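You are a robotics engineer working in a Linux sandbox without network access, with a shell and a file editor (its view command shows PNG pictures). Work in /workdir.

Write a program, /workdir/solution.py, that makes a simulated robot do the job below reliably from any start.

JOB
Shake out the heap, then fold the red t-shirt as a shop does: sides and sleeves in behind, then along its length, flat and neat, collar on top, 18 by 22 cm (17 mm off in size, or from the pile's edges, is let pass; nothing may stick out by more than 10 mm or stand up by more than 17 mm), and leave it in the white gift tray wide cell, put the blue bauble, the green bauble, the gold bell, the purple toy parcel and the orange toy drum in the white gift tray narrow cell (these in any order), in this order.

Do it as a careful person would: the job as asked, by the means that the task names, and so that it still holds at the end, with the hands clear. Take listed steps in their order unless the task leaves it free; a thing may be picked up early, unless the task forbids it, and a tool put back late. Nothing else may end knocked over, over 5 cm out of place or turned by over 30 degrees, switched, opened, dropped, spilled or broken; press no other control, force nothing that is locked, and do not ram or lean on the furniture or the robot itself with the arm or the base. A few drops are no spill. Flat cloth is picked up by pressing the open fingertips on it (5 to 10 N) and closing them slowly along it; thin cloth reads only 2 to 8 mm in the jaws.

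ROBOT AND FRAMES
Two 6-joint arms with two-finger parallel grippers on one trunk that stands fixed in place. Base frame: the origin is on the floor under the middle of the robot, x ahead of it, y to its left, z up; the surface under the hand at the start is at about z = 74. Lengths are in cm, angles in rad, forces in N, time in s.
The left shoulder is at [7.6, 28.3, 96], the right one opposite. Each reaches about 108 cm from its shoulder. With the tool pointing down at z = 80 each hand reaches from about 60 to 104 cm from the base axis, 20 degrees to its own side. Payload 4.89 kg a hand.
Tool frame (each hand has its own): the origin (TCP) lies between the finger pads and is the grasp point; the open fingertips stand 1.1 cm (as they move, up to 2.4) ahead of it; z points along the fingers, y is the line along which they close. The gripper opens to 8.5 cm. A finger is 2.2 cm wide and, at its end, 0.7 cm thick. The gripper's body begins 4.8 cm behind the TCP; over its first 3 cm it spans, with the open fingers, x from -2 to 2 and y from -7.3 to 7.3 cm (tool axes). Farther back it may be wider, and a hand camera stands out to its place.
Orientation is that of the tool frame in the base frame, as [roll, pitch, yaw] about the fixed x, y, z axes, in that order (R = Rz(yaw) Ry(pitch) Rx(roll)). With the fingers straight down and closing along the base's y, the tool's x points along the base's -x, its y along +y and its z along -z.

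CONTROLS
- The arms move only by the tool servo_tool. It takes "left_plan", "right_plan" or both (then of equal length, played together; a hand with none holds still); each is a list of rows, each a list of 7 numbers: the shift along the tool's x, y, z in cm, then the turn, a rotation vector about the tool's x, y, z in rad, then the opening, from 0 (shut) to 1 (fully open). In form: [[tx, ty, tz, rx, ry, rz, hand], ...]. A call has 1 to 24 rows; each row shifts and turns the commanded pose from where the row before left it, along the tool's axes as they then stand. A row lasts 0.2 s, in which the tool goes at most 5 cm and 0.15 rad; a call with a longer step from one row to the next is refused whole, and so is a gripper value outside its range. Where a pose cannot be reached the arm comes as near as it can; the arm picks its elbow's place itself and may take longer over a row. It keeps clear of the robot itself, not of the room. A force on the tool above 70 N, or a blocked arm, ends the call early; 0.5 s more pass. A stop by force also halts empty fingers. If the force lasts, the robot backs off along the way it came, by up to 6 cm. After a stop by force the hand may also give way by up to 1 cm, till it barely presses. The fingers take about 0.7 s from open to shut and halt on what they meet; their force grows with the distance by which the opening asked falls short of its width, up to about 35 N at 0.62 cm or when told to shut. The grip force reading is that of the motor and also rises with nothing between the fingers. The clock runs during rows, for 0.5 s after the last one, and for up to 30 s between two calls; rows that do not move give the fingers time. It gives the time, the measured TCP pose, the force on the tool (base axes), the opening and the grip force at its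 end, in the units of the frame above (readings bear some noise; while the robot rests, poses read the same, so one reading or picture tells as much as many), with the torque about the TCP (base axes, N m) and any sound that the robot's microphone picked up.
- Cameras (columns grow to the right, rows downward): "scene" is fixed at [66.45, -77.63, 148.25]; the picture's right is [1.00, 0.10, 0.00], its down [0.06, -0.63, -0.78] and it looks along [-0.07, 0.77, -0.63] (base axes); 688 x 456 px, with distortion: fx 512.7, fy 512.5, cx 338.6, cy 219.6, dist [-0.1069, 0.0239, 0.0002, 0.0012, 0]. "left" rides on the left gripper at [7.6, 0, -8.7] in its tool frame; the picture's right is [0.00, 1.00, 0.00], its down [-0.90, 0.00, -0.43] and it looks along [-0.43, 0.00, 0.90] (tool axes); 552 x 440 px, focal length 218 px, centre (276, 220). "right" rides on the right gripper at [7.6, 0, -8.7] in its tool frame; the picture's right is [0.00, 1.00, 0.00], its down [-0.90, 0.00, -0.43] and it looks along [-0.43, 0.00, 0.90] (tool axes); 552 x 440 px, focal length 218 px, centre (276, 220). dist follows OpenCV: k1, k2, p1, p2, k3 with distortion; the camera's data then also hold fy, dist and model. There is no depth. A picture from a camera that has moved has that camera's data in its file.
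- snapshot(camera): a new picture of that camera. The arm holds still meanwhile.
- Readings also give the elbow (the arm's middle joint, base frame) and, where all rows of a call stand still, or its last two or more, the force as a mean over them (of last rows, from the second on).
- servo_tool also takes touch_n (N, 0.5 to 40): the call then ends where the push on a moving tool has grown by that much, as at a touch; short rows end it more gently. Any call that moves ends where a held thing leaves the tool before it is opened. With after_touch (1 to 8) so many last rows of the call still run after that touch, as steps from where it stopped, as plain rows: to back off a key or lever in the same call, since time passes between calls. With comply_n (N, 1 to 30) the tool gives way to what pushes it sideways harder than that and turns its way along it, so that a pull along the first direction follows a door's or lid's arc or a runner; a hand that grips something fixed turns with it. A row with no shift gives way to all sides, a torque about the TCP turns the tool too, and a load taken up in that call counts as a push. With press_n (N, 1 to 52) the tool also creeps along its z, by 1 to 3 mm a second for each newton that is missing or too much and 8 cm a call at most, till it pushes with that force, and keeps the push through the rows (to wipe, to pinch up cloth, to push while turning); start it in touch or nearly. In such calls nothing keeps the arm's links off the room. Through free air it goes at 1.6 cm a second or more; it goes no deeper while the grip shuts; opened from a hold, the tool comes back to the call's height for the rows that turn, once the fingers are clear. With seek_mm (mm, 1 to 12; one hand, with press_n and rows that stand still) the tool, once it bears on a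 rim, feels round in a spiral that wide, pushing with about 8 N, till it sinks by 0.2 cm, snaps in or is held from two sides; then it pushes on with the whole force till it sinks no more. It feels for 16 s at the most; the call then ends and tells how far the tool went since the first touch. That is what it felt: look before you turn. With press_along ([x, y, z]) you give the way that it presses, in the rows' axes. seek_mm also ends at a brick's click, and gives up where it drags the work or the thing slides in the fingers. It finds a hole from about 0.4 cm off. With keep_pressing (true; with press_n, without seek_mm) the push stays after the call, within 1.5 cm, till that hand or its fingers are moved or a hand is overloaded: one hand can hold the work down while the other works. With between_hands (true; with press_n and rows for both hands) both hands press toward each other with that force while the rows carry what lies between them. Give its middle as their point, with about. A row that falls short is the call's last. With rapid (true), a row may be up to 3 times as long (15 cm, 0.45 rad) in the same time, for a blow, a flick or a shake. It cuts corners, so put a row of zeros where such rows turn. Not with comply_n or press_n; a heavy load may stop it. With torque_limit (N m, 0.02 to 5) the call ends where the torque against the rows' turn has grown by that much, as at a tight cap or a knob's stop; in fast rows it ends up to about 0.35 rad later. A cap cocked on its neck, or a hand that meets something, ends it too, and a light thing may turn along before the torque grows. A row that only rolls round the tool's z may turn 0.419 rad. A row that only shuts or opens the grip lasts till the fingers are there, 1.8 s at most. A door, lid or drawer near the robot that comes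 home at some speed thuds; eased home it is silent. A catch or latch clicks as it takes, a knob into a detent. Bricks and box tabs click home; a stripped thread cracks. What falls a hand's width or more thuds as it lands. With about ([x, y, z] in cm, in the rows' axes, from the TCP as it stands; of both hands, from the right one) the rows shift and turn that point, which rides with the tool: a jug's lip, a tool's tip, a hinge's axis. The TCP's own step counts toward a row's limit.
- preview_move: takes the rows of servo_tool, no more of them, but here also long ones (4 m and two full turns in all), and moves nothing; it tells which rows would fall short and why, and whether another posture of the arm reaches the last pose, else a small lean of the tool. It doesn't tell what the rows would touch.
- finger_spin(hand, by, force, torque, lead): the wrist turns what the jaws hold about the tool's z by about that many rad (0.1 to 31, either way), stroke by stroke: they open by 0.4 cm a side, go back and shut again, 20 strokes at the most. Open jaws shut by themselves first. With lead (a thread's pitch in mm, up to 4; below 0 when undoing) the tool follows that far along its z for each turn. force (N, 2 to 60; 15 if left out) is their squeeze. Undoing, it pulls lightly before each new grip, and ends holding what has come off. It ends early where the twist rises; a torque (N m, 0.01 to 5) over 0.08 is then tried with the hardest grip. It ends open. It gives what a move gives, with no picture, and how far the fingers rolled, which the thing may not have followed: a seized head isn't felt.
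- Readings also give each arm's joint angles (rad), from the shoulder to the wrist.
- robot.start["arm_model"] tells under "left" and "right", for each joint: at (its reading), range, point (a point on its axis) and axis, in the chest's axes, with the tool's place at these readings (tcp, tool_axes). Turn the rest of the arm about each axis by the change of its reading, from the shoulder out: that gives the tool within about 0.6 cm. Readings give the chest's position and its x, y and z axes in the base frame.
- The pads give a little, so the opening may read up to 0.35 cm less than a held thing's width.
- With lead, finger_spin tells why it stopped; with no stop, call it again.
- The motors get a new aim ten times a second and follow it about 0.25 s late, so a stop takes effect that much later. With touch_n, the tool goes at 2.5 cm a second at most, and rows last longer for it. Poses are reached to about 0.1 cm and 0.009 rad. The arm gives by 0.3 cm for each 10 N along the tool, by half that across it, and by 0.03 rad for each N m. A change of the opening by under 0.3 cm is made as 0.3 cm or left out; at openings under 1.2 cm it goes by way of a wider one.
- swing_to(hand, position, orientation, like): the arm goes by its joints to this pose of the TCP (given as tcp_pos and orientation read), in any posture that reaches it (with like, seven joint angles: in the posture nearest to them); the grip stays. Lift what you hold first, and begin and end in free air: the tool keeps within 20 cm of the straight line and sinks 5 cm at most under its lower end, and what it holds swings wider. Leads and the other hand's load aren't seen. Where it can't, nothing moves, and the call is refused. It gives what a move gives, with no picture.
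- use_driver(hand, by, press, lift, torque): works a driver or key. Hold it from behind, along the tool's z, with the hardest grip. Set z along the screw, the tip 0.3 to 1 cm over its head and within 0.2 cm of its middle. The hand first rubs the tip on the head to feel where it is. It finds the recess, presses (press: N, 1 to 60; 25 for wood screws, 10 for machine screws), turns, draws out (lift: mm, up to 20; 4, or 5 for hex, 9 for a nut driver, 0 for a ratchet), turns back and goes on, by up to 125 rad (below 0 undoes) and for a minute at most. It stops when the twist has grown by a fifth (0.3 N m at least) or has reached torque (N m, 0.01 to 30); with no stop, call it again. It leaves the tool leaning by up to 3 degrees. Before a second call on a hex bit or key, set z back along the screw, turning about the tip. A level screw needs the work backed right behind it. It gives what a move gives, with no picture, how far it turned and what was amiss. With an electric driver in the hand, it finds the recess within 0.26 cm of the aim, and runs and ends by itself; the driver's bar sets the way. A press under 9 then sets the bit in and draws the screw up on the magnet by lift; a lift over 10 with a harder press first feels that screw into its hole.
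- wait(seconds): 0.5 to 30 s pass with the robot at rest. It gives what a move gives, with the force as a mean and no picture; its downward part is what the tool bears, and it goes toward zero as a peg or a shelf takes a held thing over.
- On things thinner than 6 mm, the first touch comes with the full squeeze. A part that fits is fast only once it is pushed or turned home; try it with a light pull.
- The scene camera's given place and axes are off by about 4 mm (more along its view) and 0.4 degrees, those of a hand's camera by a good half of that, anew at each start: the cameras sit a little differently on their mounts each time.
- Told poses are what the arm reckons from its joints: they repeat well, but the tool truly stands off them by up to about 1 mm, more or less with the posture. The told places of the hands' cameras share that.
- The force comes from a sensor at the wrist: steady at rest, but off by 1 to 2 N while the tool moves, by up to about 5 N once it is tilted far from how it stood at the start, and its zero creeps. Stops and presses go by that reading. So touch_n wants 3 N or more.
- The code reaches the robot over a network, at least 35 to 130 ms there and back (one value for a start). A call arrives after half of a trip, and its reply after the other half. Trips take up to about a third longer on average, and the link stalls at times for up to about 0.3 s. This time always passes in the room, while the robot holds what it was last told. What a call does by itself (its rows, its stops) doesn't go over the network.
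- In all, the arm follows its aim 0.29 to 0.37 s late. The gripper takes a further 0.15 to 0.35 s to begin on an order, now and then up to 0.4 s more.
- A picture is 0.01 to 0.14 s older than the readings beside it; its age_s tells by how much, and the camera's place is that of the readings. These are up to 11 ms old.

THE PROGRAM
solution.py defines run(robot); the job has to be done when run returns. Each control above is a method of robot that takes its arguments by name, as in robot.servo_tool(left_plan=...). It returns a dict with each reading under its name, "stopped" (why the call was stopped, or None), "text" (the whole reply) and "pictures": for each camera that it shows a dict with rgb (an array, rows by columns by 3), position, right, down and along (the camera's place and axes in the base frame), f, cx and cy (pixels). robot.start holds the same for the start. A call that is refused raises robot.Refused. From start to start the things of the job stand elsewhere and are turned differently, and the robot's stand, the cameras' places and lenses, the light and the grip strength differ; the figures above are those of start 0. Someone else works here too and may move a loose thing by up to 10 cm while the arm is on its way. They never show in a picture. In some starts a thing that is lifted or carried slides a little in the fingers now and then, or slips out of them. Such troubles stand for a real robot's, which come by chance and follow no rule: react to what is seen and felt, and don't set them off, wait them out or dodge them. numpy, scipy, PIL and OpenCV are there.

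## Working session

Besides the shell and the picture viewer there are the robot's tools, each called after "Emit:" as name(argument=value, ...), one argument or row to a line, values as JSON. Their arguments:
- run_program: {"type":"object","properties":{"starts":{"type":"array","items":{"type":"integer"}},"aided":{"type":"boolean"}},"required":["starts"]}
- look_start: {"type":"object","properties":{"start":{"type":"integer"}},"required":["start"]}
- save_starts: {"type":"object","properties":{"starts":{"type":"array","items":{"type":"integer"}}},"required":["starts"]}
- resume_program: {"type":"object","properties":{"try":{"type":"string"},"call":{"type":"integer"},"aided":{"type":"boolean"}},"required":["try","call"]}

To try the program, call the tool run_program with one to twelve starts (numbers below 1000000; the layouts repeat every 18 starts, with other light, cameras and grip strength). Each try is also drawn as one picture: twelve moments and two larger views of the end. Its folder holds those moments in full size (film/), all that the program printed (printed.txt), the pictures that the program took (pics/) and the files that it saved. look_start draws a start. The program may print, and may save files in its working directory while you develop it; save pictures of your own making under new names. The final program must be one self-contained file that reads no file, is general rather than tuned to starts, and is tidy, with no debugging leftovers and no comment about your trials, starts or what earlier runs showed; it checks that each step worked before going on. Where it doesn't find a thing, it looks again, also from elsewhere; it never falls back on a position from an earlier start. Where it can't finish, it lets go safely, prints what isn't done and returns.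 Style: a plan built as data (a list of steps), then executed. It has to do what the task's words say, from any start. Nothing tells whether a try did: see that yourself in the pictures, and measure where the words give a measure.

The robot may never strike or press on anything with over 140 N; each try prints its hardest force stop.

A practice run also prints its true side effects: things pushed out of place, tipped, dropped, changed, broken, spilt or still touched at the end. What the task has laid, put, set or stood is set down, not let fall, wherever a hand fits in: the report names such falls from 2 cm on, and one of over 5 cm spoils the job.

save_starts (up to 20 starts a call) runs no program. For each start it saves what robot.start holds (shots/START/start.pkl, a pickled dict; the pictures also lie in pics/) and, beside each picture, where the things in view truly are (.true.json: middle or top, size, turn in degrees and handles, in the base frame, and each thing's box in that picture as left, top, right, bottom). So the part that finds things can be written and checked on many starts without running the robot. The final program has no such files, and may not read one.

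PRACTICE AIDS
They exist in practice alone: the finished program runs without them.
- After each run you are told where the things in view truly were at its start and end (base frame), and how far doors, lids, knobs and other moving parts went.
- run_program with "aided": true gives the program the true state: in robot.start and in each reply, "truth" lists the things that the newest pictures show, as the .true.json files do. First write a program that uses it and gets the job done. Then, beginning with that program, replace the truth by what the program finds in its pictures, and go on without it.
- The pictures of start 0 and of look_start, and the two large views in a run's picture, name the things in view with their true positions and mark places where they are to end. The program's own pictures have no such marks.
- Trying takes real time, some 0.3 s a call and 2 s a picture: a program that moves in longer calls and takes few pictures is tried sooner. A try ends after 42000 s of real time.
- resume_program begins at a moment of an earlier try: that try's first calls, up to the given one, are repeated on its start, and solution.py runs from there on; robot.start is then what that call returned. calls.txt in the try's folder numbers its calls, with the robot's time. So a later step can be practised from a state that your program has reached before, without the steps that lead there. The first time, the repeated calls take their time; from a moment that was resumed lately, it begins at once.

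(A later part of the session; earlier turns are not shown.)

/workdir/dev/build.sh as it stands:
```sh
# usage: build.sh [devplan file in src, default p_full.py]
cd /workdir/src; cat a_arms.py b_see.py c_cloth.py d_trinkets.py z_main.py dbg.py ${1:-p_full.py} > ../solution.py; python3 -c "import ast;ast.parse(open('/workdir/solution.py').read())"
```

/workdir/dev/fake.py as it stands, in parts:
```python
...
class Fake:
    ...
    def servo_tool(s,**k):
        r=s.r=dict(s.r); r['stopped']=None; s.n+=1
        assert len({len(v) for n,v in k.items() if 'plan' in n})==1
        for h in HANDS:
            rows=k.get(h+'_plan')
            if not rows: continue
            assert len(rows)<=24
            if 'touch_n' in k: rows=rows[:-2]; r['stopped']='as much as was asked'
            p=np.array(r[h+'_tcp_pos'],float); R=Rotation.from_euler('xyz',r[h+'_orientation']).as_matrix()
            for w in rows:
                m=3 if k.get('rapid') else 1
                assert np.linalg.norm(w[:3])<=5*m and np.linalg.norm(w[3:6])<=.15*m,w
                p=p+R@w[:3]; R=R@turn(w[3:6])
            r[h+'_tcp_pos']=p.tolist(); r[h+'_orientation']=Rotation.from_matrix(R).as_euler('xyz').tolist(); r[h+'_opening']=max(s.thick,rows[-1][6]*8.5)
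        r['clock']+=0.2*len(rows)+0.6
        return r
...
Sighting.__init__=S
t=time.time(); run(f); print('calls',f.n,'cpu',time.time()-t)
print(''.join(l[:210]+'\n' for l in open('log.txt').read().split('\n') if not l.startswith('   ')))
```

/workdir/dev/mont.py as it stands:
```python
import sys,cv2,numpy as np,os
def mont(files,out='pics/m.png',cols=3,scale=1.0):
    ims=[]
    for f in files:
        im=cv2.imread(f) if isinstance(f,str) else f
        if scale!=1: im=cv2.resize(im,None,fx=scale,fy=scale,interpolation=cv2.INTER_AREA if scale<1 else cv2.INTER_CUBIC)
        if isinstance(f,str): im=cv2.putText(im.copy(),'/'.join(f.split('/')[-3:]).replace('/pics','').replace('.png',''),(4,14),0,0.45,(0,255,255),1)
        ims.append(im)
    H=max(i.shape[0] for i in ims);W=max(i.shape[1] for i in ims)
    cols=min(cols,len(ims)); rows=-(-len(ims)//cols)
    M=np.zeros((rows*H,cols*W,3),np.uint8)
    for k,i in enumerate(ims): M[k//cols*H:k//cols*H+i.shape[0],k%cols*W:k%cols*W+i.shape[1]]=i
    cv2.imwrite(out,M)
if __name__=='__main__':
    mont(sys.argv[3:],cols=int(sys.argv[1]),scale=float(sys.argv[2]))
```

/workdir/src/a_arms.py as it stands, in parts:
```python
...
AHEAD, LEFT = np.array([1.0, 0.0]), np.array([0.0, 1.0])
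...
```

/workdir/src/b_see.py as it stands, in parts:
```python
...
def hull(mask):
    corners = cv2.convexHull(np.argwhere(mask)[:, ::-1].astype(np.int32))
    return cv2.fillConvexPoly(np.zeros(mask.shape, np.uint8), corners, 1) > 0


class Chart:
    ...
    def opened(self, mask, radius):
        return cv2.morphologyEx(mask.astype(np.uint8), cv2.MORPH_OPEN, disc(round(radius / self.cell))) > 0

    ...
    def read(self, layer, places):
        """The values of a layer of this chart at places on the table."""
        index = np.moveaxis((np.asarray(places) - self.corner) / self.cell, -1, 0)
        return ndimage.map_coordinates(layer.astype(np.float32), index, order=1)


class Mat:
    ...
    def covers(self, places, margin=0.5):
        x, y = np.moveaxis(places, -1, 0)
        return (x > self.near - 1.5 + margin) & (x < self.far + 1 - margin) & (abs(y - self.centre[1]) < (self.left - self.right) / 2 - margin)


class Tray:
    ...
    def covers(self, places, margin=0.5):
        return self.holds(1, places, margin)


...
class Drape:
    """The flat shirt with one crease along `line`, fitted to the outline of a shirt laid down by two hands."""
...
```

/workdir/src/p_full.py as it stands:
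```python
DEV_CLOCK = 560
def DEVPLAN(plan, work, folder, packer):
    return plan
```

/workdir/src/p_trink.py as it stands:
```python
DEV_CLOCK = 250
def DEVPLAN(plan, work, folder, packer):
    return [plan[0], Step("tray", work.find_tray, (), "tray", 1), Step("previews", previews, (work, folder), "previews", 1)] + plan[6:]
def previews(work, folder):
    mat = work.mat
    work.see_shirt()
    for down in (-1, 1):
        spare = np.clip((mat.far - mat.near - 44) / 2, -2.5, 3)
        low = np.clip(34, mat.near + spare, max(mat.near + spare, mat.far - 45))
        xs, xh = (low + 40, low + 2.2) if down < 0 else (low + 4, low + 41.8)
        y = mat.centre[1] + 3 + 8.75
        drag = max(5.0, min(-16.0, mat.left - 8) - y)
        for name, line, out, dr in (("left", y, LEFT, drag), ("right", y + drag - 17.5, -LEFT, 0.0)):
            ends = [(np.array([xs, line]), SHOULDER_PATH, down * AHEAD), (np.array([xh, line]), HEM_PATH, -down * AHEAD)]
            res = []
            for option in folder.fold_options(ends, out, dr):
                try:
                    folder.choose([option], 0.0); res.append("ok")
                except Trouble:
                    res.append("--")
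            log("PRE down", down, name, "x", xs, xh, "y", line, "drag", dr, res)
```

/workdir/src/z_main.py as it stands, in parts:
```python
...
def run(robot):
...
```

```bash
cd /workdir && sed -i "s/r\['clock'\]+=0.2\*len(rows)+0.6/r['clock']+=0.2*max(len(v) for n,v in k.items() if 'plan' in n)+0.6/" dev/fake.py; python3 dev/fake.py 2>&1 | tail -70; wc -l solution.py
```

```text
Could not spread the shirt: no pair of corners lies free.
Could not spread the shirt: no pair of corners lies free.
Could not shake out the heap: the cloth is out of reach.
Could not shake out the heap: no red shirt in view.
Could not spread the shirt: no pair of corners lies free.
Could not spread the shirt: no pair of corners lies free.
Could not spread the shirt: no pair of corners lies free.
Could not spread the shirt: no pair of corners lies free.
Could not spread the shirt: no pair of corners lies free.
Not done: spread the shirt, fold the left side in, fold the right side in, fold it into the wide cell, pack the purple toy parcel, pack the orange toy drum, pack the gold bell, pack the blue bauble, pack the green bauble, check the narrow cell.
calls 156 cpu 12.063027143478394
mat 41.4 80.8 -55.8 1.6 False
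mat 41.3 85.5 -55.7 1.7 True
end [64.1, -13.1] [0.39, 0.92]
drape t=52 apart 51.23 trail -1 match 0.93 [3.74, -24.57, -11.24, 0.03, 2.04] flat False print 0.0 ['sleeves']
round sleeves 
drape t=77 apart 51.35 trail 1.0 match 0.9 [-0.01, 10.31, 0.17, 0.05, -3.0] flat False print 28.92 ['hem', 'sleeves']
round hem 
drape t=104 apart 49.25 trail -1.0 match 0.83 [0.01, 6.35, 3.67, 0.04, 3.0] flat False print 19.12 ['hem', 'sleeves']
TROUBLE t=104 spread the shirt no pair of corners lies free
end [54.5, -10.1] [-0.04, 1.0]
drape t=147 apart 51.25 trail -1 match 0.71 [0.13, 1.24, 4.38, -0.13, -3.0] flat True print 127.4 ['hem', 'sleeves']
TROUBLE t=147 spread the shirt no pair of corners lies free
end [83.1, 9.5] [0.71, 0.71]
TROUBLE t=168 shake out the heap the cloth is out of reach
TROUBLE t=201 shake out the heap no red shirt in view
end [54.5, -10.1] [-0.04, 1.0]
drape t=256 apart 51.25 trail -1 match 0.41 [0.24, 20.13, 14.99, 0.2, 3.0] flat False print 14.96 []
TROUBLE t=256 spread the shirt no pair of corners lies free
end [54.5, -10.1] [-0.04, 1.0]
drape t=301 apart 51.25 trail -1 match 0.41 [0.24, 20.13, 14.99, 0.2, 3.0] flat False print 14.96 []
TROUBLE t=301 spread the shirt no pair of corners lies free
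end [54.5, -10.1] [-0.04, 1.0]
drape t=345 apart 51.25 trail -1 match 0.41 [0.24, 20.13, 14.99, 0.2, 3.0] flat False print 14.96 []
TROUBLE t=345 spread the shirt no pair of corners lies free
end [54.5, -10.1] [-0.04, 1.0]
drape t=390 apart 51.25 trail -1 match 0.41 [0.24, 20.13, 14.99, 0.2, 3.0] flat False print 14.96 []
TROUBLE t=390 spread the shirt no pair of corners lies free
end [54.5, -10.1] [-0.04, 1.0]
drape t=435 apart 51.25 trail -1 match 0.41 [0.24, 20.13, 14.99, 0.2, 3.0] flat False print 14.96 []
TROUBLE t=435 spread the shirt no pair of corners lies free
END t=437 ['spread the shirt', 'fold the left side in', 'fold the right side in', 'fold it into the wide cell', 'pack the purple toy parcel', 'pack the orange toy drum', 'pack the gold bell', 'pack the blue bau


1206 solution.py
```

```bash
cd /workdir && python3 - <<'E'
s=open('dev/fake.py').read()
s=s.replace("t=time.time(); run(f)","""_D=Drape.__init__; TR=[-1,1,-1,1]
def D(self,shirt,line,trail):
    t=TR.pop(0); _D(self,shirt,np.array([75.4 if t<0 else 42.5,line[1]]),t*AHEAD)
Drape.__init__=D
t=time.time(); run(f)""")
open('dev/fake.py','w').write(s)
E
python3 dev/fake.py 2>&1 | tail -70
```

```text
Could not fold the right side in: the fold is not straight.
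Traceback (most recent call last):
  File "/workdir/dev/fake.py", line 54, in <module>
    t=time.time(); run(f); print('calls',f.n,'cpu',time.time()-t)
                   ~~~^^^
  File "<string>", line 1171, in run
  File "<string>", line 833, in shake_out
  File "<string>", line 878, in lay_out
  File "/workdir/dev/fake.py", line 52, in D
    t=TR.pop(0); _D(self,shirt,np.array([75.4 if t<0 else 42.5,line[1]]),t*AHEAD)
IndexError: pop from empty list
```

```bash
cd /workdir && grep -E "^(lay|fold|TROUB)" /tmp/log.txt; sed -i 's/^_D=Drape.__init__/STRIP_WIDTH=16.7\n_D=Drape.__init__/' dev/fake.py; python3 dev/fake.py 2>&1 | tail -50
```

```text
lay len 44.66 collar err 0.32 widths 31.8 31.3 down [-1.0, 0.07] neck off -0.09 star v 11.05
fold t=148 left edge range 1.0 1.09 widths 27.9 30.4 24.0 24.2 23.9 neck to edge 7.93 len 44.55 0.36 star v 10.79
fold t=165 right edge range 27.5 27.91 widths 16.7 16.4 16.5 16.8 16.8 neck to edge 8.79 len 44.83 0.3 star v 10.56
TROUBLE t=165 fold the right side in the fold is not straight
Could not fold the right side in: the fold is not straight.
Traceback (most recent call last):
  File "/workdir/dev/fake.py", line 55, in <module>
    t=time.time(); run(f); print('calls',f.n,'cpu',time.time()-t)
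                   ~~~^^^
  File "<string>", line 1171, in run
  File "<string>", line 833, in shake_out
  File "<string>", line 878, in lay_out
  File "/workdir/dev/fake.py", line 53, in D
    t=TR.pop(0); _D(self,shirt,np.array([75.4 if t<0 else 42.5,line[1]]),t*AHEAD)
IndexError: pop from empty list
```

```bash
cd /workdir && python3 dev/mont.py 3 1.4 /tmp/dbg_04.png /tmp/dbg_05.png /tmp/dbg_06.png; diff <(sed -n '/^class Shirt/,/def tips/p' dev/src_018/b_see.py) <(sed -n '/^class Shirt/,/def tips/p' src/b_see.py); diff <(sed -n '/^class Lay/,/def straight/p' dev/src_018/b_see.py) <(sed -n '/^class Lay/,/def straight/p' src/b_see.py)
```

```text
2c2
<     """The shirt's outline in a chart, and whether its print shows."""
---
>     """The shirt's outline in a chart and the star of its print; `ground` is the mat or the tray."""
4,7c4,7
<     def __init__(self, chart, mat):
<         self.chart = chart
<         red = chart.opened(chart.red, 0.4)
<         if not red.any():
---
>     def __init__(self, chart, ground):
>         self.chart, self.ground = chart, ground
>         red, free = chart.opened(chart.red & chart.seen, 0.4), ground.covers(chart.places)
>         if chart.area(red & free) < 40:
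9,15c9,17
<         pale = chart.rgb[..., 1] > 1.9 * np.median(chart.rgb[largest(red)][:, 1])
<         motif = chart.opened(pale & ~chart.green & mat.covers(chart.places), 0.4)
<         self.mask = ndimage.binary_fill_holes(largest(chart.closed(red | motif, 0.4)))
<         if chart.area(self.mask) < 120:
<             raise Trouble("no red shirt in view")
<         self.face_up = chart.area(motif & self.mask) > 9
<         self.motif = chart.area(motif & self.mask)  #D
---
>         pale = chart.rgb[..., 1] > 1.9 * np.median(chart.rgb[red & free][:, 1])
>         motif = chart.opened(pale & ~chart.green & free, 0.4)
>         if isinstance(ground, Tray):
>             motif &= hull(red & free)
>         pieces, _ = ndimage.label(chart.closed(red | motif, 0.4))
>         self.mask = ndimage.binary_fill_holes(pieces == np.argmax(np.bincount(pieces[red & free])))
>         self.print_area = chart.area(motif & self.mask)
>         star = largest(chart.coloured((30, 65), 0.4) & self.mask)
>         self.star = chart.places[star].mean(0) if chart.area(star) > 1.5 else None
6a7,8
>         if shirt.star is None:
>             raise Trouble("the shirt's print does not show")
9c11,12
<         across = np.linspace(-7, 7, 57)
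---
>         self.neck, self.star = np.array([normal(self.down), self.down]) @ (shirt.star - shirt.centre)
>         across = np.linspace(-6, 6, 49)
11,14c14,15
<         middles = np.arange(-10, 10, self.STEP)
<         gaps = np.array([self.top(middle + across) - shape for middle in middles])
<         best = np.argmin(gaps.std(1))
<         self.neck, self.collar, self.collar_error = middles[best], gaps[best].mean(), gaps[best].std()
---
>         gaps = min((self.top(self.neck + shift + across) - shape for shift in np.linspace(-1, 1, 11)), key=np.std)
>         self.collar, self.collar_error = gaps.mean(), gaps.std()
```

View /workdir/pics/m.png

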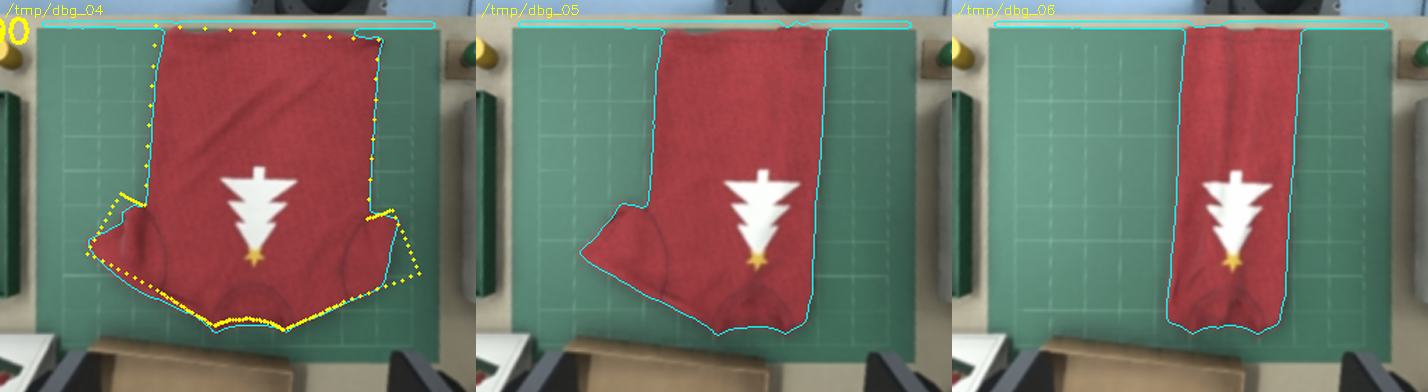

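```bash
cd /workdir && python3 - <<'E'
s=open('src/b_see.py').read()
s=s.replace('''        motif = chart.opened(pale & ~chart.green & free, 0.4)
        if isinstance(ground, Tray):
            motif &= hull(red & free)
''','''        motif = chart.opened(pale & ~chart.green & ground.covers(chart.places, 2.0) & hull(red & free), 0.4)
''')
open('src/b_see.py','w').write(s)
E
bash dev/build.sh; python3 dev/fake.py 2>&1 | tail -50
```

```text
The plan has run to its end.
calls 137 cpu 12.361543416976929
mat 41.4 80.8 -55.8 1.6 False
mat 41.3 85.5 -55.7 1.7 True
end [64.1, -13.1] [0.39, 0.92]
drape t=52 apart 51.23 trail -1 match 0.93 [3.74, -24.58, -11.27, 0.03, -0.35] flat False print 0.0 ['sleeves']
round sleeves 
drape t=77 apart 51.35 trail 1.0 match 0.94 [0.04, 9.35, 0.88, 0.01, -1.61] flat False print 0.0 ['hem', 'sleeves']
round sleeves turn
drape t=101 apart 51.27 trail -1.0 match 0.96 [-0.02, 10.41, 3.9, 0.06, -1.58] flat False print 19.12 ['hem', 'sleeves']
round hem 
drape t=128 apart 49.23 trail 1.0 match 0.94 [2.99, -43.42, 1.41, 0.1, -1.63] flat True print 67.2 ['hem', 'sleeves']
lay len 43.43 collar err 0.31 widths 31.7 31.3 down [-1.0, 0.07] neck off -0.13 star v 11.04
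fold t=145 left edge range 0.7 0.54 widths 27.5 30.7 24.0 24.2 23.8 neck to edge 7.92 len 43.4 0.36 star v 10.79
fold t=162 right edge range 0.7 0.57 widths 16.6 16.5 16.4 16.8 16.8 neck to edge 8.83 len 43.91 0.29 star v 10.56
tray [65.6, 20.6, -0.0] 0.7400000095367432 0.8199999928474426
tray again [66.3, 20.8, -0.0] 0.5099999904632568 1.0
tray [65.6, 20.6, -0.0] 0.7400000095367432 0.8399999737739563
pile t=203 len 22.1 width 18.43 widths 16.0 16.7 17.8 18.1 18.2 star u 0.11 axis [1.0, 0.06]
look t=206 (6, -20) tray [65.5, 20.6, 0.0] 0.7300000190734863 {'blue': [45.9, 11.8], 'gold': [46.8, 17.9], 'green': [45.7, 5.8], 'orange': [46.5, 29.9], 'purple': [46.2, 23.8]}
pick purple toy parcel [46.2, 23.84] 0.4 yaw 2
look t=226 (6, -20) tray [65.6, 20.6, -0.0] 0.7400000095367432 {'blue': [45.9, 11.8], 'gold': [46.8, 17.9], 'green': [45.7, 5.8], 'orange': [46.5, 29.9], 'purple': [46.2, 23.8]}
pick orange toy drum [46.53, 29.87] 0.4 yaw -19
look t=247 (6, -20) tray [65.5, 20.6, 0.0] 0.7300000190734863 {'blue': [45.9, 11.8], 'gold': [46.8, 17.9], 'green': [45.7, 5.8], 'orange': [46.5, 29.9], 'purple': [46.2, 23.8]}
pick gold bell [46.77, 17.94] 0.4 yaw -4
look t=266 (6, -20) tray [65.6, 20.6, -0.0] 0.7400000095367432 {'blue': [45.9, 11.8], 'gold': [46.8, 17.9], 'green': [45.7, 5.8], 'orange': [46.5, 29.9], 'purple': [46.2, 23.8]}
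pick blue bauble [45.9, 11.78] 0.4 yaw 31
look t=286 (6, -20) tray [65.5, 20.6, 0.0] 0.7300000190734863 {'blue': [45.9, 11.8], 'gold': [46.8, 17.9], 'green': [45.7, 5.8], 'orange': [46.5, 29.9], 'purple': [46.2, 23.8]}
pick green bauble [45.72, 5.78] 0.4 yaw 44
look t=305 (6, -20) tray [65.6, 20.6, -0.0] 0.7400000095367432 {'blue': [45.9, 11.8], 'gold': [46.8, 17.9], 'green': [45.7, 5.8], 'orange': [46.5, 29.9], 'purple': [46.2, 23.8]}
look t=305 (6, -20) tray [65.5, 20.6, 0.0] 0.7300000190734863 {'blue': [45.9, 11.8], 'gold': [46.8, 17.9], 'green': [45.7, 5.8], 'orange': [46.5, 29.9], 'purple': [46.2, 23.8]}
END t=307 []
```

```bash
cd /workdir && bash dev/build.sh p_trink.py
```

```text
(no output)
```

Emit:
run_program(
  starts=[29,31,23,26,28,21,35,34],
  aided=true,
)

```text
start 29: the program ran to its end; ended at 135 s after 108 calls; force stops 0; side effects: none; picture: runs/024_start29/film.png
truly, at the start (base frame, cm): white gift tray wide cell top [51.0, 8.6, 74.4], turned -90.0 degrees; red t-shirt middle [44.0, -35.9, 77.6], its own corners (two of the hem, then the upper outer ends) [[50.2, -35.4, 74.1], [44.9, -35.9, 74.1], [40.3, -26.2, 74.1], [48.4, -42.7, 74.1]], the middle of its top edge [37.4, -34.4, 75.0], 18% lying open; blue bauble middle [31.2, -3.8, 76.5], turned -94.0 degrees; white gift tray narrow cell top [51.0, -6.4, 74.4], turned -90.0 degrees; green bauble middle [30.8, -9.8, 76.5], turned -94.0 degrees; gold bell middle [31.6, 2.2, 75.9], turned -94.0 degrees; purple toy parcel middle [32.0, 8.2, 75.8], turned -88.0 degrees; orange toy drum middle [32.3, 14.2, 75.7], turned -94.0 degrees; shirt carton middle [81.3, -44.5, 76.5], turned -100.0 degrees; white gift tray middle [51.0, 5.5, 76.0], turned -90.0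 degrees; checked tea towel middle [84.7, -2.9, 76.9], its own corners [[76.0, 7.6, 76.1], [83.7, 6.5, 74.1], [90.7, -13.4, 74.2], [78.9, 2.1, 80.3]], 16% lying open
truly, at the end (base frame, cm): white gift tray wide cell top [51.0, 8.6, 74.4], turned -90.0 degrees; red t-shirt middle [44.0, -35.9, 77.6], its own corners (two of the hem, then the upper outer ends) [[50.2, -35.4, 74.1], [44.9, -35.9, 74.1], [40.3, -26.2, 74.1], [48.4, -42.7, 74.1]], the middle of its top edge [37.4, -34.4, 75.0], 18% lying open; blue bauble middle [31.2, -3.8, 76.5], turned -94.0 degrees; white gift tray narrow cell top [51.0, -6.4, 74.4], turned -90.0 degrees; green bauble middle [30.8, -9.8, 76.5], turned -94.0 degrees; gold bell middle [31.6, 2.2, 75.9], turned -94.0 degrees; purple toy parcel middle [60.7, -6.5, 75.8], turned -90.0 degrees; orange toy drum middle [41.5, -7.0, 75.7], turned -95.0 degrees; white gift tray middle [51.0, 5.5, 76.0], turned -90.0 degrees; checked tea towel middle [84.7, -2.9, 76.9], its own corners [[76.0, 7.6, 76.1], [83.7, 6.5, 74.1], [90.7, -13.4, 74.2], [78.9, 2.1, 80.3]], 16% lying open; trimmings card middle [31.6, 2.2, 74.4], turned -94.0 degrees
Could not pack the orange toy drum: not in view: orange toy drum.
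Could not pack the orange toy drum: not in view: orange toy drum.
Could not pack the orange toy drum: not in view: orange toy drum.
Could not pack the orange toy drum: not in view: orange toy drum.
Could not pack the orange toy drum: not in view: orange toy drum.
Could not pack the orange toy drum: not in view: orange toy drum.
Not done: pack the orange toy drum, pack the gold bell, pack the blue bauble, pack the green bauble, check the narrow cell.

start 31: the program ran to its end; ended at 104 s after 76 calls; force stops 0; side effects: none; picture: runs/024_start31/film.png
truly, at the start (base frame, cm): white gift tray wide cell top [66.0, 8.6, 74.4], turned -90.0 degrees; red t-shirt middle [59.0, -35.9, 77.6], its own corners (two of the hem, then the upper outer ends) [[65.2, -35.4, 74.1], [59.9, -35.9, 74.1], [55.3, -26.2, 74.1], [63.4, -42.7, 74.1]], the middle of its top edge [52.4, -34.4, 75.0], 18% lying open; blue bauble middle [47.4, 3.2, 76.5], turned -91.0 degrees; white gift tray narrow cell top [66.0, -6.4, 74.4], turned -90.0 degrees; green bauble middle [47.3, -2.8, 76.5], turned -91.0 degrees; gold bell middle [47.5, 9.2, 75.9], turned -91.0 degrees; purple toy parcel middle [47.6, 15.2, 75.8], turned -85.0 degrees; orange toy drum middle [47.6, 21.2, 75.7], turned -91.0 degrees; white gift tray middle [66.0, 5.5, 76.0], turned -90.0 degrees; shirt carton middle [95.0, -44.1, 76.5], turned -75.0 degrees; trimmings card middle [47.5, 9.2, 74.4], turned -91.0 degrees
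truly, at the end (base frame, cm): white gift tray wide cell top [66.0, 8.6, 74.4], turned -90.0 degrees; red t-shirt middle [59.0, -35.9, 77.6], its own corners (two of the hem, then the upper outer ends) [[65.2, -35.4, 74.1], [59.9, -35.9, 74.1], [55.3, -26.2, 74.1], [63.4, -42.7, 74.1]], the middle of its top edge [52.4, -34.4, 75.0], 18% lying open; blue bauble middle [47.4, 3.2, 76.5], turned -91.0 degrees; white gift tray narrow cell top [66.0, -6.4, 74.4], turned -90.0 degrees; green bauble middle [47.3, -2.8, 76.5], turned -91.0 degrees; gold bell middle [47.5, 9.2, 75.9], turned -91.0 degrees; purple toy parcel middle [47.6, 15.2, 75.8], turned -85.0 degrees; orange toy drum middle [47.6, 21.2, 75.7], turned -91.0 degrees; white gift tray middle [66.0, 5.5, 76.0], turned -90.0 degrees; checked tea towel middle [99.7, -2.9, 76.9], its own corners [[91.0, 7.5, 76.1], [98.7, 6.5, 74.1], [105.7, -13.5, 74.2], [93.9, 2.1, 80.3]], 16% lying open; trimmings card middle [47.5, 9.2, 74.4], turned -91.0 degrees
Could not pack the purple toy parcel: the right hand stopped 3 cm short.
Could not pack the purple toy parcel: the right hand stopped 3 cm short.
Could not pack the purple toy parcel: the right hand stopped 3 cm short.
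Could not pack the purple toy parcel: the right hand stopped 3 cm short.
Could not pack the purple toy parcel: the right hand stopped 3 cm short.
Could not pack the purple toy parcel: the right hand stopped 3 cm short.
Not done: pack the purple toy parcel, pack the orange toy drum, pack the gold bell, pack the blue bauble, pack the green bauble, check the narrow cell.

start 23: the program ran to its end; ended at 123 s after 94 calls; force stops 0; side effects: tee tray was pushed out of place; gift towel was pushed out of place; picture: runs/024_start23/film.png
truly, at the start (base frame, cm): white gift tray wide cell top [51.0, 23.6, 74.4], turned -90.0 degrees; red t-shirt middle [44.0, -20.9, 77.6], its own corners (two of the hem, then the upper outer ends) [[50.2, -20.4, 74.1], [44.9, -20.9, 74.1], [40.3, -11.2, 74.1], [48.4, -27.7, 74.1]], the middle of its top edge [37.4, -19.4, 75.0], 18% lying open; blue bauble middle [31.0, 13.6, 76.5], turned -84.0 degrees; white gift tray narrow cell top [51.0, 8.6, 74.4], turned -90.0 degrees; green bauble middle [31.6, 7.6, 76.5], turned -84.0 degrees; gold bell middle [30.4, 19.6, 75.9], turned -84.0 degrees; purple toy parcel middle [29.8, 25.5, 75.8], turned -78.0 degrees; orange toy drum middle [29.3, 31.5, 75.7], turned -84.0 degrees; white gift tray middle [51.0, 20.5, 76.0], turned -90.0 degrees; trimmings card middle [30.4, 19.6, 74.4], turned -84.0 degrees
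truly, at the end (base frame, cm): white gift tray wide cell top [74.6, 17.9, 74.4], turned -77.0 degrees; red t-shirt middle [44.0, -20.9, 77.6], its own corners (two of the hem, then the upper outer ends) [[50.2, -20.4, 74.1], [44.9, -20.9, 74.1], [40.3, -11.2, 74.1], [48.4, -27.7, 74.1]], the middle of its top edge [37.4, -19.4, 75.0], 18% lying open; blue bauble middle [31.0, 13.6, 76.5], turned -84.0 degrees; white gift tray narrow cell top [78.0, 3.3, 74.4], turned -77.0 degrees; green bauble middle [31.6, 7.6, 76.5], turned -84.0 degrees; gold bell middle [30.4, 19.6, 75.9], turned -84.0 degrees; purple toy parcel middle [30.1, 25.6, 75.8], turned -90.0 degrees; orange toy drum middle [29.3, 31.5, 75.7], turned -84.0 degrees; white gift tray middle [75.3, 14.9, 76.0], turned -77.0 degrees; checked tea towel middle [92.3, 11.8, 77.2], its own corners [[87.9, 23.5, 78.2], [92.9, 23.0, 74.1], [94.1, 1.2, 75.4], [87.3, 12.7, 76.8]], 9% lying open; trimmings card middle [30.4, 19.6, 74.4], turned -84.0 degrees
Could not pack the purple toy parcel: it met something above the cell's floor.
Could not pack the purple toy parcel: not in view: the gift tray.
Could not pack the purple toy parcel: not in view: the gift tray.
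Could not pack the purple toy parcel: not in view: the gift tray.
Could not pack the purple toy parcel: not in view: the gift tray.
Could not pack the purple toy parcel: not in view: the gift tray.
Not done: pack the purple toy parcel, pack the orange toy drum, pack the gold bell, pack the blue bauble, pack the green bauble, check the narrow cell.

start 26: the program ran to its end; ended at 73 s after 52 calls; force stops 0; side effects: trim parcel broken; picture: runs/024_start26/film.png
truly, at the start (base frame, cm): white gift tray wide cell top [56.0, 23.6, 74.4], turned -90.0 degrees; red t-shirt middle [50.0, -19.2, 77.6], its own corners (two of the hem, then the upper outer ends) [[43.8, -19.6, 74.1], [49.0, -19.1, 74.1], [53.7, -28.8, 74.1], [45.5, -12.3, 74.1]], the middle of its top edge [56.6, -20.7, 75.0], 18% lying open; blue bauble middle [36.0, 20.1, 76.5], turned -85.0 degrees; white gift tray narrow cell top [56.0, 8.6, 74.4], turned -90.0 degrees; green bauble middle [36.5, 14.1, 76.5], turned -85.0 degrees; gold bell middle [35.5, 26.1, 75.9], turned -85.0 degrees; purple toy parcel middle [34.9, 32.0, 75.8], turned -79.0 degrees; orange toy drum middle [34.4, 38.0, 75.7], turned -85.0 degrees; white gift tray middle [56.0, 20.5, 76.0], turned -90.0 degrees; trimmings card middle [35.5, 26.1, 74.4], turned -85.0 degrees; checked tea towel middle [89.7, 12.1, 76.9], its own corners [[81.0, 22.6, 76.1], [88.7, 21.5, 74.1], [95.7, 1.6, 74.2], [83.9, 17.1, 80.3]], 16% lying open
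truly, at the end (base frame, cm): white gift tray wide cell top [56.0, 23.6, 74.4], turned -90.0 degrees; red t-shirt middle [50.0, -19.2, 77.6], its own corners (two of the hem, then the upper outer ends) [[43.8, -19.6, 74.1], [49.0, -19.1, 74.1], [53.7, -28.8, 74.1], [45.5, -12.3, 74.1]], the middle of its top edge [56.6, -20.7, 75.0], 18% lying open; blue bauble middle [36.0, 20.1, 76.5], turned -85.0 degrees; white gift tray narrow cell top [56.0, 8.6, 74.4], turned -90.0 degrees; green bauble middle [36.5, 14.1, 76.5], turned -85.0 degrees; gold bell middle [35.5, 26.1, 75.9], turned -85.0 degrees; purple toy parcel middle [65.8, 8.4, 75.8], turned -90.0 degrees; orange toy drum middle [34.4, 38.0, 75.7], turned -85.0 degrees; trimmings card middle [35.5, 26.1, 74.4], turned -85.0 degrees; white gift tray middle [56.0, 20.5, 76.0], turned -90.0 degrees
Could not pack the orange toy drum: the right hand stopped 2 cm short.
Could not pack the orange toy drum: the right hand stopped 2 cm short.
Could not pack the orange toy drum: the right hand stopped 2 cm short.
Could not pack the orange toy drum: the right hand stopped 2 cm short.
Could not pack the orange toy drum: the right hand stopped 2 cm short.
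Could not pack the orange toy drum: the right hand stopped 2 cm short.
Not done: pack the orange toy drum, pack the gold bell, pack the blue bauble, pack the green bauble, check the narrow cell.

start 28: the program ran to its end; ended at 93 s after 74 calls; force stops 0; side effects: none; picture: runs/024_start28/film.png
truly, at the start (base frame, cm): white gift tray wide cell top [56.0, 28.6, 74.4], turned -90.0 degrees; red t-shirt middle [50.0, -14.2, 77.6], its own corners (two of the hem, then the upper outer ends) [[43.8, -14.6, 74.1], [49.0, -14.1, 74.1], [53.7, -23.8, 74.1], [45.5, -7.3, 74.1]], the middle of its top edge [56.6, -15.7, 75.0], 18% lying open; blue bauble middle [35.8, 16.5, 76.5], turned -93.0 degrees; white gift tray narrow cell top [56.0, 13.6, 74.4], turned -90.0 degrees; green bauble middle [35.5, 10.5, 76.5], turned -93.0 degrees; gold bell middle [36.1, 22.5, 75.9], turned -93.0 degrees; purple toy parcel middle [36.4, 28.4, 75.8], turned -87.0 degrees; orange toy drum middle [36.7, 34.4, 75.7], turned -93.0 degrees; white gift tray middle [56.0, 25.5, 76.0], turned -90.0 degrees; trimmings card middle [36.1, 22.5, 74.4], turned -93.0 degrees
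truly, at the end (base frame, cm): white gift tray wide cell top [56.0, 28.6, 74.4], turned -90.0 degrees; red t-shirt middle [50.0, -14.2, 77.6], its own corners (two of the hem, then the upper outer ends) [[43.8, -14.6, 74.1], [49.0, -14.1, 74.1], [53.7, -23.8, 74.1], [45.5, -7.3, 74.1]], the middle of its top edge [56.6, -15.7, 75.0], 18% lying open; blue bauble middle [35.8, 16.5, 76.5], turned -93.0 degrees; white gift tray narrow cell top [56.0, 13.6, 74.4], turned -90.0 degrees; green bauble middle [35.5, 10.5, 76.5], turned -93.0 degrees; gold bell middle [36.1, 22.5, 75.9], turned -93.0 degrees; purple toy parcel middle [36.4, 28.4, 75.8], turned -87.0 degrees; orange toy drum middle [36.7, 34.4, 75.7], turned -93.0 degrees; white gift tray middle [56.0, 25.5, 76.0], turned -90.0 degrees; checked tea towel middle [89.7, 17.1, 76.9], its own corners [[81.0, 27.6, 76.1], [88.7, 26.5, 74.1], [95.7, 6.6, 74.2], [83.9, 22.1, 80.3]], 16% lying open; trimmings card middle [36.1, 22.5, 74.4], turned -93.0 degrees
Could not pack the purple toy parcel: the right hand stopped 8 cm short.
Could not pack the purple toy parcel: the right hand stopped 7 cm short.
Could not pack the purple toy parcel: the right hand stopped 8 cm short.
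Could not pack the purple toy parcel: the right hand stopped 7 cm short.
Could not pack the purple toy parcel: the right hand stopped 8 cm short.
Could not pack the purple toy parcel: the right hand stopped 7 cm short.
Not done: pack the purple toy parcel, pack the orange toy drum, pack the gold bell, pack the blue bauble, pack the green bauble, check the narrow cell.

start 21: the program ran to its end; ended at 135 s after 104 calls; force stops 0; side effects: none; picture: runs/024_start21/film.png
truly, at the start (base frame, cm): white gift tray wide cell top [66.0, 23.6, 74.4], turned -90.0 degrees; red t-shirt middle [60.0, -19.2, 77.6], its own corners (two of the hem, then the upper outer ends) [[53.8, -19.6, 74.1], [59.0, -19.2, 74.1], [63.7, -28.8, 74.1], [55.5, -12.4, 74.1]], the middle of its top edge [66.6, -20.7, 75.0], 18% lying open; blue bauble middle [45.8, 10.3, 76.5], turned -86.0 degrees; white gift tray narrow cell top [66.0, 8.6, 74.4], turned -90.0 degrees; green bauble middle [46.2, 4.3, 76.5], turned -86.0 degrees; gold bell middle [45.4, 16.3, 75.9], turned -86.0 degrees; purple toy parcel middle [45.0, 22.3, 75.8], turned -80.0 degrees; orange toy drum middle [44.6, 28.2, 75.7], turned -86.0 degrees; trimmings card middle [45.4, 16.3, 74.4], turned -86.0 degrees; white gift tray middle [66.0, 20.5, 76.0], turned -90.0 degrees; shirt carton middle [94.5, -36.5, 76.5], turned -100.0 degrees
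truly, at the end (base frame, cm): white gift tray wide cell top [66.0, 23.6, 74.4], turned -90.0 degrees; red t-shirt middle [60.0, -19.2, 77.6], its own corners (two of the hem, then the upper outer ends) [[53.8, -19.6, 74.1], [59.0, -19.2, 74.1], [63.7, -28.8, 74.1], [55.5, -12.4, 74.1]], the middle of its top edge [66.6, -20.7, 75.0], 18% lying open; blue bauble middle [45.8, 10.3, 76.5], turned -86.0 degrees; white gift tray narrow cell top [66.0, 8.6, 74.4], turned -90.0 degrees; green bauble middle [46.2, 4.3, 76.5], turned -86.0 degrees; gold bell middle [45.4, 16.3, 75.9], turned -86.0 degrees; purple toy parcel middle [75.9, 8.4, 75.8], turned -90.0 degrees; orange toy drum middle [56.3, 8.1, 75.7], turned -85.0 degrees; white gift tray middle [66.0, 20.5, 76.0], turned -90.0 degrees; checked tea towel middle [99.7, 12.1, 76.9], its own corners [[91.0, 22.5, 76.1], [98.7, 21.5, 74.1], [105.7, 1.5, 74.2], [93.9, 17.1, 80.3]], 16% lying open; trimmings card middle [45.4, 16.3, 74.4], turned -86.0 degrees
Could not pack the orange toy drum: the right hand stopped 12 cm short.
Could not pack the orange toy drum: the right hand stopped 12 cm short.
Could not pack the orange toy drum: the right hand stopped 12 cm short.
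Could not pack the orange toy drum: the right hand stopped 12 cm short.
Could not pack the orange toy drum: the right hand stopped 12 cm short.
Could not pack the orange toy drum: the right hand stopped 12 cm short.
Not done: pack the orange toy drum, pack the gold bell, pack the blue bauble, pack the green bauble, check the narrow cell.

start 35: the program ran to its end; ended at 95 s after 76 calls; force stops 0; side effects: none; picture: runs/024_start35/film.png
truly, at the start (base frame, cm): white gift tray wide cell top [66.0, 13.6, 74.4], turned -90.0 degrees; red t-shirt middle [60.0, -29.2, 77.6], its own corners (two of the hem, then the upper outer ends) [[53.8, -29.6, 74.1], [59.0, -29.2, 74.1], [63.7, -38.8, 74.1], [55.5, -22.4, 74.1]], the middle of its top edge [66.6, -30.7, 75.0], 18% lying open; blue bauble middle [45.8, 1.7, 76.5], turned -94.0 degrees; white gift tray narrow cell top [66.0, -1.4, 74.4], turned -90.0 degrees; green bauble middle [45.5, -4.3, 76.5], turned -94.0 degrees; gold bell middle [46.2, 7.7, 75.9], turned -94.0 degrees; purple toy parcel middle [46.6, 13.6, 75.8], turned -88.0 degrees; orange toy drum middle [47.0, 19.6, 75.7], turned -94.0 degrees; white gift tray middle [66.0, 10.5, 76.0], turned -90.0 degrees; trimmings card middle [46.2, 7.7, 74.4], turned -94.0 degrees
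truly, at the end (base frame, cm): white gift tray wide cell top [66.0, 13.6, 74.4], turned -90.0 degrees; red t-shirt middle [60.0, -29.2, 77.6], its own corners (two of the hem, then the upper outer ends) [[53.8, -29.6, 74.1], [59.0, -29.2, 74.1], [63.7, -38.8, 74.1], [55.5, -22.4, 74.1]], the middle of its top edge [66.6, -30.7, 75.0], 18% lying open; blue bauble middle [45.8, 1.7, 76.5], turned -94.0 degrees; white gift tray narrow cell top [66.0, -1.4, 74.4], turned -90.0 degrees; green bauble middle [45.5, -4.3, 76.5], turned -94.0 degrees; gold bell middle [46.2, 7.7, 75.9], turned -94.0 degrees; purple toy parcel middle [46.6, 13.6, 75.8], turned -88.0 degrees; orange toy drum middle [47.0, 19.6, 75.7], turned -94.0 degrees; white gift tray middle [66.0, 10.5, 76.0], turned -90.0 degrees; checked tea towel middle [99.7, 2.1, 76.9], its own corners [[91.0, 12.5, 76.1], [98.7, 11.5, 74.1], [105.7, -8.5, 74.2], [93.9, 7.1, 80.3]], 16% lying open; trimmings card middle [46.2, 7.7, 74.4], turned -94.0 degrees
Could not pack the purple toy parcel: the right hand stopped 6 cm short.
Could not pack the purple toy parcel: the right hand stopped 5 cm short.
Could not pack the purple toy parcel: the right hand stopped 6 cm short.
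Could not pack the purple toy parcel: the right hand stopped 5 cm short.
Could not pack the purple toy parcel: the right hand stopped 5 cm short.
Could not pack the purple toy parcel: the right hand stopped 5 cm short.
Not done: pack the purple toy parcel, pack the orange toy drum, pack the gold bell, pack the blue bauble, pack the green bauble, check the narrow cell.

start 34: the program ran to its end; ended at 148 s after 119 calls; force stops 0; side effects: trim parcel broken; picture: runs/024_start34/film.png
truly, at the start (base frame, cm): white gift tray wide cell top [56.0, 13.6, 74.4], turned -90.0 degrees; red t-shirt middle [49.0, -30.9, 77.6], its own corners (two of the hem, then the upper outer ends) [[55.2, -30.4, 74.1], [49.9, -30.9, 74.1], [45.3, -21.2, 74.1], [53.4, -37.7, 74.1]], the middle of its top edge [42.4, -29.4, 75.0], 18% lying open; blue bauble middle [37.3, 11.5, 76.5], turned -90.0 degrees; white gift tray narrow cell top [56.0, -1.4, 74.4], turned -90.0 degrees; green bauble middle [37.2, 5.5, 76.5], turned -90.0 degrees; gold bell middle [37.3, 17.5, 75.9], turned -90.0 degrees; purple toy parcel middle [37.4, 23.5, 75.8], turned -84.0 degrees; orange toy drum middle [37.4, 29.5, 75.7], turned -90.0 degrees; white gift tray middle [56.0, 10.5, 76.0], turned -90.0 degrees; trimmings card middle [37.3, 17.5, 74.4], turned -90.0 degrees
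truly, at the end (base frame, cm): white gift tray wide cell top [56.0, 13.6, 74.4], turned -90.0 degrees; red t-shirt middle [49.0, -30.9, 77.6], its own corners (two of the hem, then the upper outer ends) [[55.2, -30.4, 74.1], [49.9, -30.9, 74.1], [45.3, -21.2, 74.1], [53.4, -37.7, 74.1]], the middle of its top edge [42.4, -29.4, 75.0], 18% lying open; blue bauble middle [37.3, 11.5, 76.5], turned -90.0 degrees; white gift tray narrow cell top [56.0, -1.4, 74.4], turned -90.0 degrees; green bauble middle [37.2, 5.5, 76.5], turned -90.0 degrees; gold bell middle [37.3, 17.5, 75.9], turned -90.0 degrees; purple toy parcel middle [66.0, -1.4, 75.8], turned -90.0 degrees; orange toy drum middle [46.5, -2.0, 75.7], turned -91.0 degrees; white gift tray middle [56.0, 10.5, 76.0], turned -90.0 degrees; checked tea towel middle [89.7, 2.1, 76.9], its own corners [[81.0, 12.6, 76.1], [88.7, 11.5, 74.1], [95.7, -8.4, 74.2], [83.9, 7.1, 80.3]], 16% lying open; trimmings card middle [37.3, 17.5, 74.4], turned -90.0 degrees
Could not pack the orange toy drum: not in view: orange toy drum.
Could not pack the orange toy drum: not in view: orange toy drum.
Could not pack the orange toy drum: not in view: orange toy drum.
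Could not pack the orange toy drum: not in view: orange toy drum.
Could not pack the orange toy drum: not in view: orange toy drum.
Could not pack the orange toy drum: not in view: orange toy drum.
Not done: pack the orange toy drum, pack the gold bell, pack the blue bauble, pack the green bauble, check the narrow cell.
```

```bash
cd /workdir; for s in 29 31 23 26 28 21 35 34; do echo "== $s"; grep -E "^PRE" runs/024_start$s/log.txt | cut -c1-150; done; for s in 23 26; do echo "== $s"; grep -vE "^PRE|PREVIEW" runs/024_start$s/log.txt | cut -c1-330 | head -20; done
```

```text
== 29
PRE down -1 left x 66.8 29.0 y -30.35 drag 8.95 ['ok', 'ok', 'ok', 'ok']
PRE down -1 right x 66.8 29.0 y -38.9 drag 0.0 ['--', 'ok']
PRE down 1 left x 30.8 68.6 y -30.35 drag 8.95 ['ok', 'ok', 'ok', 'ok']
PRE down 1 right x 30.8 68.6 y -38.9 drag 0.0 ['ok', 'ok']
== 31
PRE down -1 left x 80.6 42.8 y -30.2 drag 8.4 ['ok', '--', 'ok', 'ok']
PRE down -1 right x 80.6 42.8 y -39.3 drag 0.0 ['ok', '--']
PRE down 1 left x 44.6 82.4 y -30.2 drag 8.4 ['--', '--', '--', 'ok']
PRE down 1 right x 44.6 82.4 y -39.3 drag 0.0 ['--', '--']
== 23
PRE down -1 left x 67.0 29.2 y -15.45 drag 5.0 ['ok', 'ok', 'ok', 'ok']
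PRE down -1 right x 67.0 29.2 y -27.95 drag 0.0 ['ok', 'ok']
PRE down 1 left x 31.0 68.8 y -15.45 drag 5.0 ['ok', 'ok', 'ok', 'ok']
PRE down 1 right x 31.0 68.8 y -27.95 drag 0.0 ['ok', 'ok']
== 26
PRE down -1 left x 69.3 31.5 y -15.55 drag 5.0 ['ok', 'ok', 'ok', 'ok']
PRE down -1 right x 69.3 31.5 y -28.05 drag 0.0 ['ok', 'ok']
PRE down 1 left x 33.3 71.1 y -15.55 drag 5.0 ['ok', 'ok', 'ok', 'ok']
PRE down 1 right x 33.3 71.1 y -28.05 drag 0.0 ['ok', 'ok']
== 28
PRE down -1 left x 73.0 35.2 y -9.85 drag 5.0 ['ok', 'ok', 'ok', 'ok']
PRE down -1 right x 73.0 35.2 y -22.35 drag 0.0 ['ok', 'ok']
PRE down 1 left x 37.0 74.8 y -9.85 drag 5.0 ['--', 'ok', '--', 'ok']
PRE down 1 right x 37.0 74.8 y -22.35 drag 0.0 ['ok', 'ok']
== 21
PRE down -1 left x 81.0 43.2 y -15.35 drag 5.0 ['ok', 'ok', 'ok', 'ok']
PRE down -1 right x 81.0 43.2 y -27.85 drag 0.0 ['ok', 'ok']
PRE down 1 left x 45.0 82.8 y -15.35 drag 5.0 ['--', 'ok', '--', 'ok']
PRE down 1 right x 45.0 82.8 y -27.85 drag 0.0 ['ok', 'ok']
== 35
PRE down -1 left x 80.1 42.3 y -25.11 drag 8.89 ['ok', 'ok', 'ok', 'ok']
PRE down -1 right x 80.1 42.3 y -33.72 drag 0.0 ['ok', 'ok']
PRE down 1 left x 44.1 81.9 y -25.11 drag 8.89 ['--', 'ok', '--', 'ok']
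PRE down 1 right x 44.1 81.9 y -33.72 drag 0.0 ['--', '--']
== 34
PRE down -1 left x 69.6 31.8 y -25.75 drag 8.95 ['ok', 'ok', 'ok', 'ok']
PRE down -1 right x 69.6 31.8 y -34.3 drag 0.0 ['ok', 'ok']
PRE down 1 left x 33.6 71.4 y -25.75 drag 8.95 ['ok', 'ok', 'ok', 'ok']
PRE down 1 right x 33.6 71.4 y -34.3 drag 0.0 ['ok', 'ok']
== 23
mat 27.0 71.0 -55.8 1.4 True
tray [51.0, 20.6, 0.0] 0.7300000190734863 0.8899999856948853
     TRUE [[50.2, -20.4, 74.1], [44.9, -20.9, 74.1], [40.3, -11.2, 74.1], [48.4, -27.7, 74.1]] neck [37.4, -19.4, 75.0] top 86.2 open 0.18
look t=13 (6, -20) tray [51.1, 20.65, -0.0] 0.75 {'blue': [30.9, 13.9], 'gold': [31.1, 19.5], 'green': [31.4, 7.9], 'orange': [29.0, 32.4]}
look t=16 (-12, -22) tray [51.1, 20.65, -0.0] 0.75 {'blue': [30.9, 13.9], 'gold': [31.1, 19.5], 'green': [31.4, 7.9], 'orange': [29.0, 32.4]}
look t=19 (10, -42) tray [51.1, 20.65, -0.0] 0.75 {'blue': [30.9, 13.9], 'gold': [31.1, 19.5], 'green': [31.4, 7.9], 'orange': [29.0, 32.4]}
look t=21 (-10, -44) tray [51.1, 20.65, -0.0] 0.75 {'blue': [30.9, 13.9], 'gold': [31.1, 19.5], 'green': [31.4, 7.9], 'orange': [29.0, 32.4]}
look t=25 (14, -4) tray [51.1, 20.65, -0.0] 0.75 {'blue': [30.9, 13.9], 'gold': [31.1, 19.5], 'green': [31.4, 7.9], 'orange': [29.0, 32.4], 'purple': [29.0, 26.1]}
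     crossed [30.16, 25.76] [29.15, 25.93] rise 1.22 areas 0.99 0.98
pick purple toy parcel [30.1, 25.17] 1.62 yaw 10
   gripped t=35/32 l[58.0, 62.5, 112.0] F[0, 0, 0] o=8.51 g=0 r[30.1, 25.2, 78.6] F[0, 1, 1] o=2.77 g=36
   set t=40/48 l[58.0, 62.5, 112.0] F[0, 0, 0] o=8.51 g=0 r[60.8, 8.7, 80.4] F[-4, -1, 5] o=2.71 g=35
TROUBLE t=40 pack the purple toy parcel it met something above the cell's floor
   set t=46/58 l[58.0, 62.5, 112.0] F[0, 0, 0] o=8.51 g=0 r[30.1, 25.3, 78.7] F[0, 1, 1] o=2.71 g=36
look t=53 (6, -20) tray False 0.75 {'blue': [31.0, 13.9], 'gold': [31.2, 19.5], 'green': [31.5, 7.9], 'orange': [29.1, 32.4]}
look t=56 (-12, -22) tray False 0.75 {'blue': [31.0, 13.9], 'gold': [31.2, 19.5], 'green': [31.5, 7.9], 'orange': [29.1, 32.4]}
look t=59 (10, -42) tray False 0.75 {'blue': [31.0, 13.9], 'gold': [31.2, 19.5], 'green': [31.5, 7.9], 'orange': [29.1, 32.4]}
look t=61 (-10, -44) tray False 0.75 {'blue': [31.0, 13.9], 'gold': [31.2, 19.5], 'green': [31.5, 7.9], 'orange': [29.1, 32.4]}
look t=65 (14, -4) tray False 0.75 {'blue': [31.0, 13.9], 'gold': [31.2, 19.5], 'green': [31.5, 7.9], 'orange': [29.1, 32.4], 'purple': [29.9, 26.1]}
TROUBLE t=65 pack the purple toy parcel not in view: the gift tray
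== 26
mat 31.8 70.2 -55.8 1.2 True
tray [56.2, 20.35, -0.0] 0.6800000071525574 0.8799999952316284
     TRUE [[43.8, -19.6, 74.1], [49.0, -19.1, 74.1], [53.7, -28.8, 74.1], [45.5, -12.3, 74.1]] neck [56.6, -20.7, 75.0] top 86.2 open 0.18
look t=12 (6, -20) tray [56.12, 20.32, -0.0] 0.6700000166893005 {'blue': [36.2, 20.2], 'gold': [36.3, 25.6], 'green': [36.6, 14.2], 'orange': [34.6, 38.3], 'purple': [35.6, 31.1]}
     crossed [35.18, 31.97] [34.97, 32.27] rise 0.19 areas 1.01 1.08
pick purple toy parcel [35.18, 31.97] 0.4 yaw 9
   gripped t=23/24 l[58.0, 62.3, 112.0] F[0, 0, 0] o=8.52 g=0 r[35.2, 32.0, 76.9] F[0, 0, 1] o=2.48 g=38
   set t=30/31 l[58.0, 62.3, 112.0] F[0, 0, 0] o=8.52 g=0 r[65.8, 8.4, 76.9] F[0, 0, 0] o=2.40 g=38
look t=36 (6, -20) tray [56.12, 20.26, -0.01] 0.6499999761581421 {'blue': [36.2, 20.1], 'gold': [36.3, 25.6], 'green': [36.6, 14.2], 'orange': [34.6, 38.2], 'purple': [65.9, 8.6]}
   SHORT t=39/38 l[58.0, 62.3, 112.0] F[0, 0, 0] o=8.52 g=0 r[48.4, 39.0, 88.0] F[0, 0, 0] o=8.52 g=0
     want [47.6, 40.85, 86.9] ['right hand out of reach, approached as far as the arm can: row 10 (row 10: joint 3 at its end (1 is at the shoulder); short by 2.3 cm and 0.017 rad)']
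TROUBLE t=39 pack the orange toy drum the right hand stopped 2 cm short
look t=42 (6, -20) tray [56.12, 20.24, -0.01] 0.6499999761581421 {'blue': [36.2, 20.1], 'gold': [36.3, 25.5], 'green': [36.6, 14.2], 'orange': [34.6, 38.2], 'purple': [66.0, 8.6]}
   SHORT t=46/44 l[58.0, 62.3, 112.0] F[0, 0, 0] o=8.52 g=0 r[48.3, 39.1, 87.8] F[0, 0, 0] o=8.52 g=0
     want [47.62, 40.84, 86.9] ['right hand out of reach, approached as far as the arm can: row 10 (row 10: joint 3 at its end (1 is at the shoulder); short by 2.2 cm and 0.017 rad)']
TROUBLE t=46 pack the orange toy drum the right hand stopped 2 cm short
look t=48 (6, -20) tray [56.19, 20.22, -0.0] 0.6899999976158142 {'blue': [36.2, 20.1], 'gold': [36.3, 25.5], 'green': [36.6, 14.2], 'orange': [34.6, 38.2], 'purple': [65.9, 8.7]}
   SHORT t=52/51 l[58.0, 62.3, 112.0] F[0, 0, 0] o=8.52 g=0 r[48.3, 39.1, 87.9] F[0, 0, 0] o=8.52 g=0
     want [47.63, 40.85, 86.9] ['right hand out of reach, approached as far as the arm can: row 10 (row 10: joint 3 at its end (1 is at the shoulder); short by 2.2 cm and 0.017 rad)']
TROUBLE t=52 pack the orange toy drum the right hand stopped 2 cm short
```

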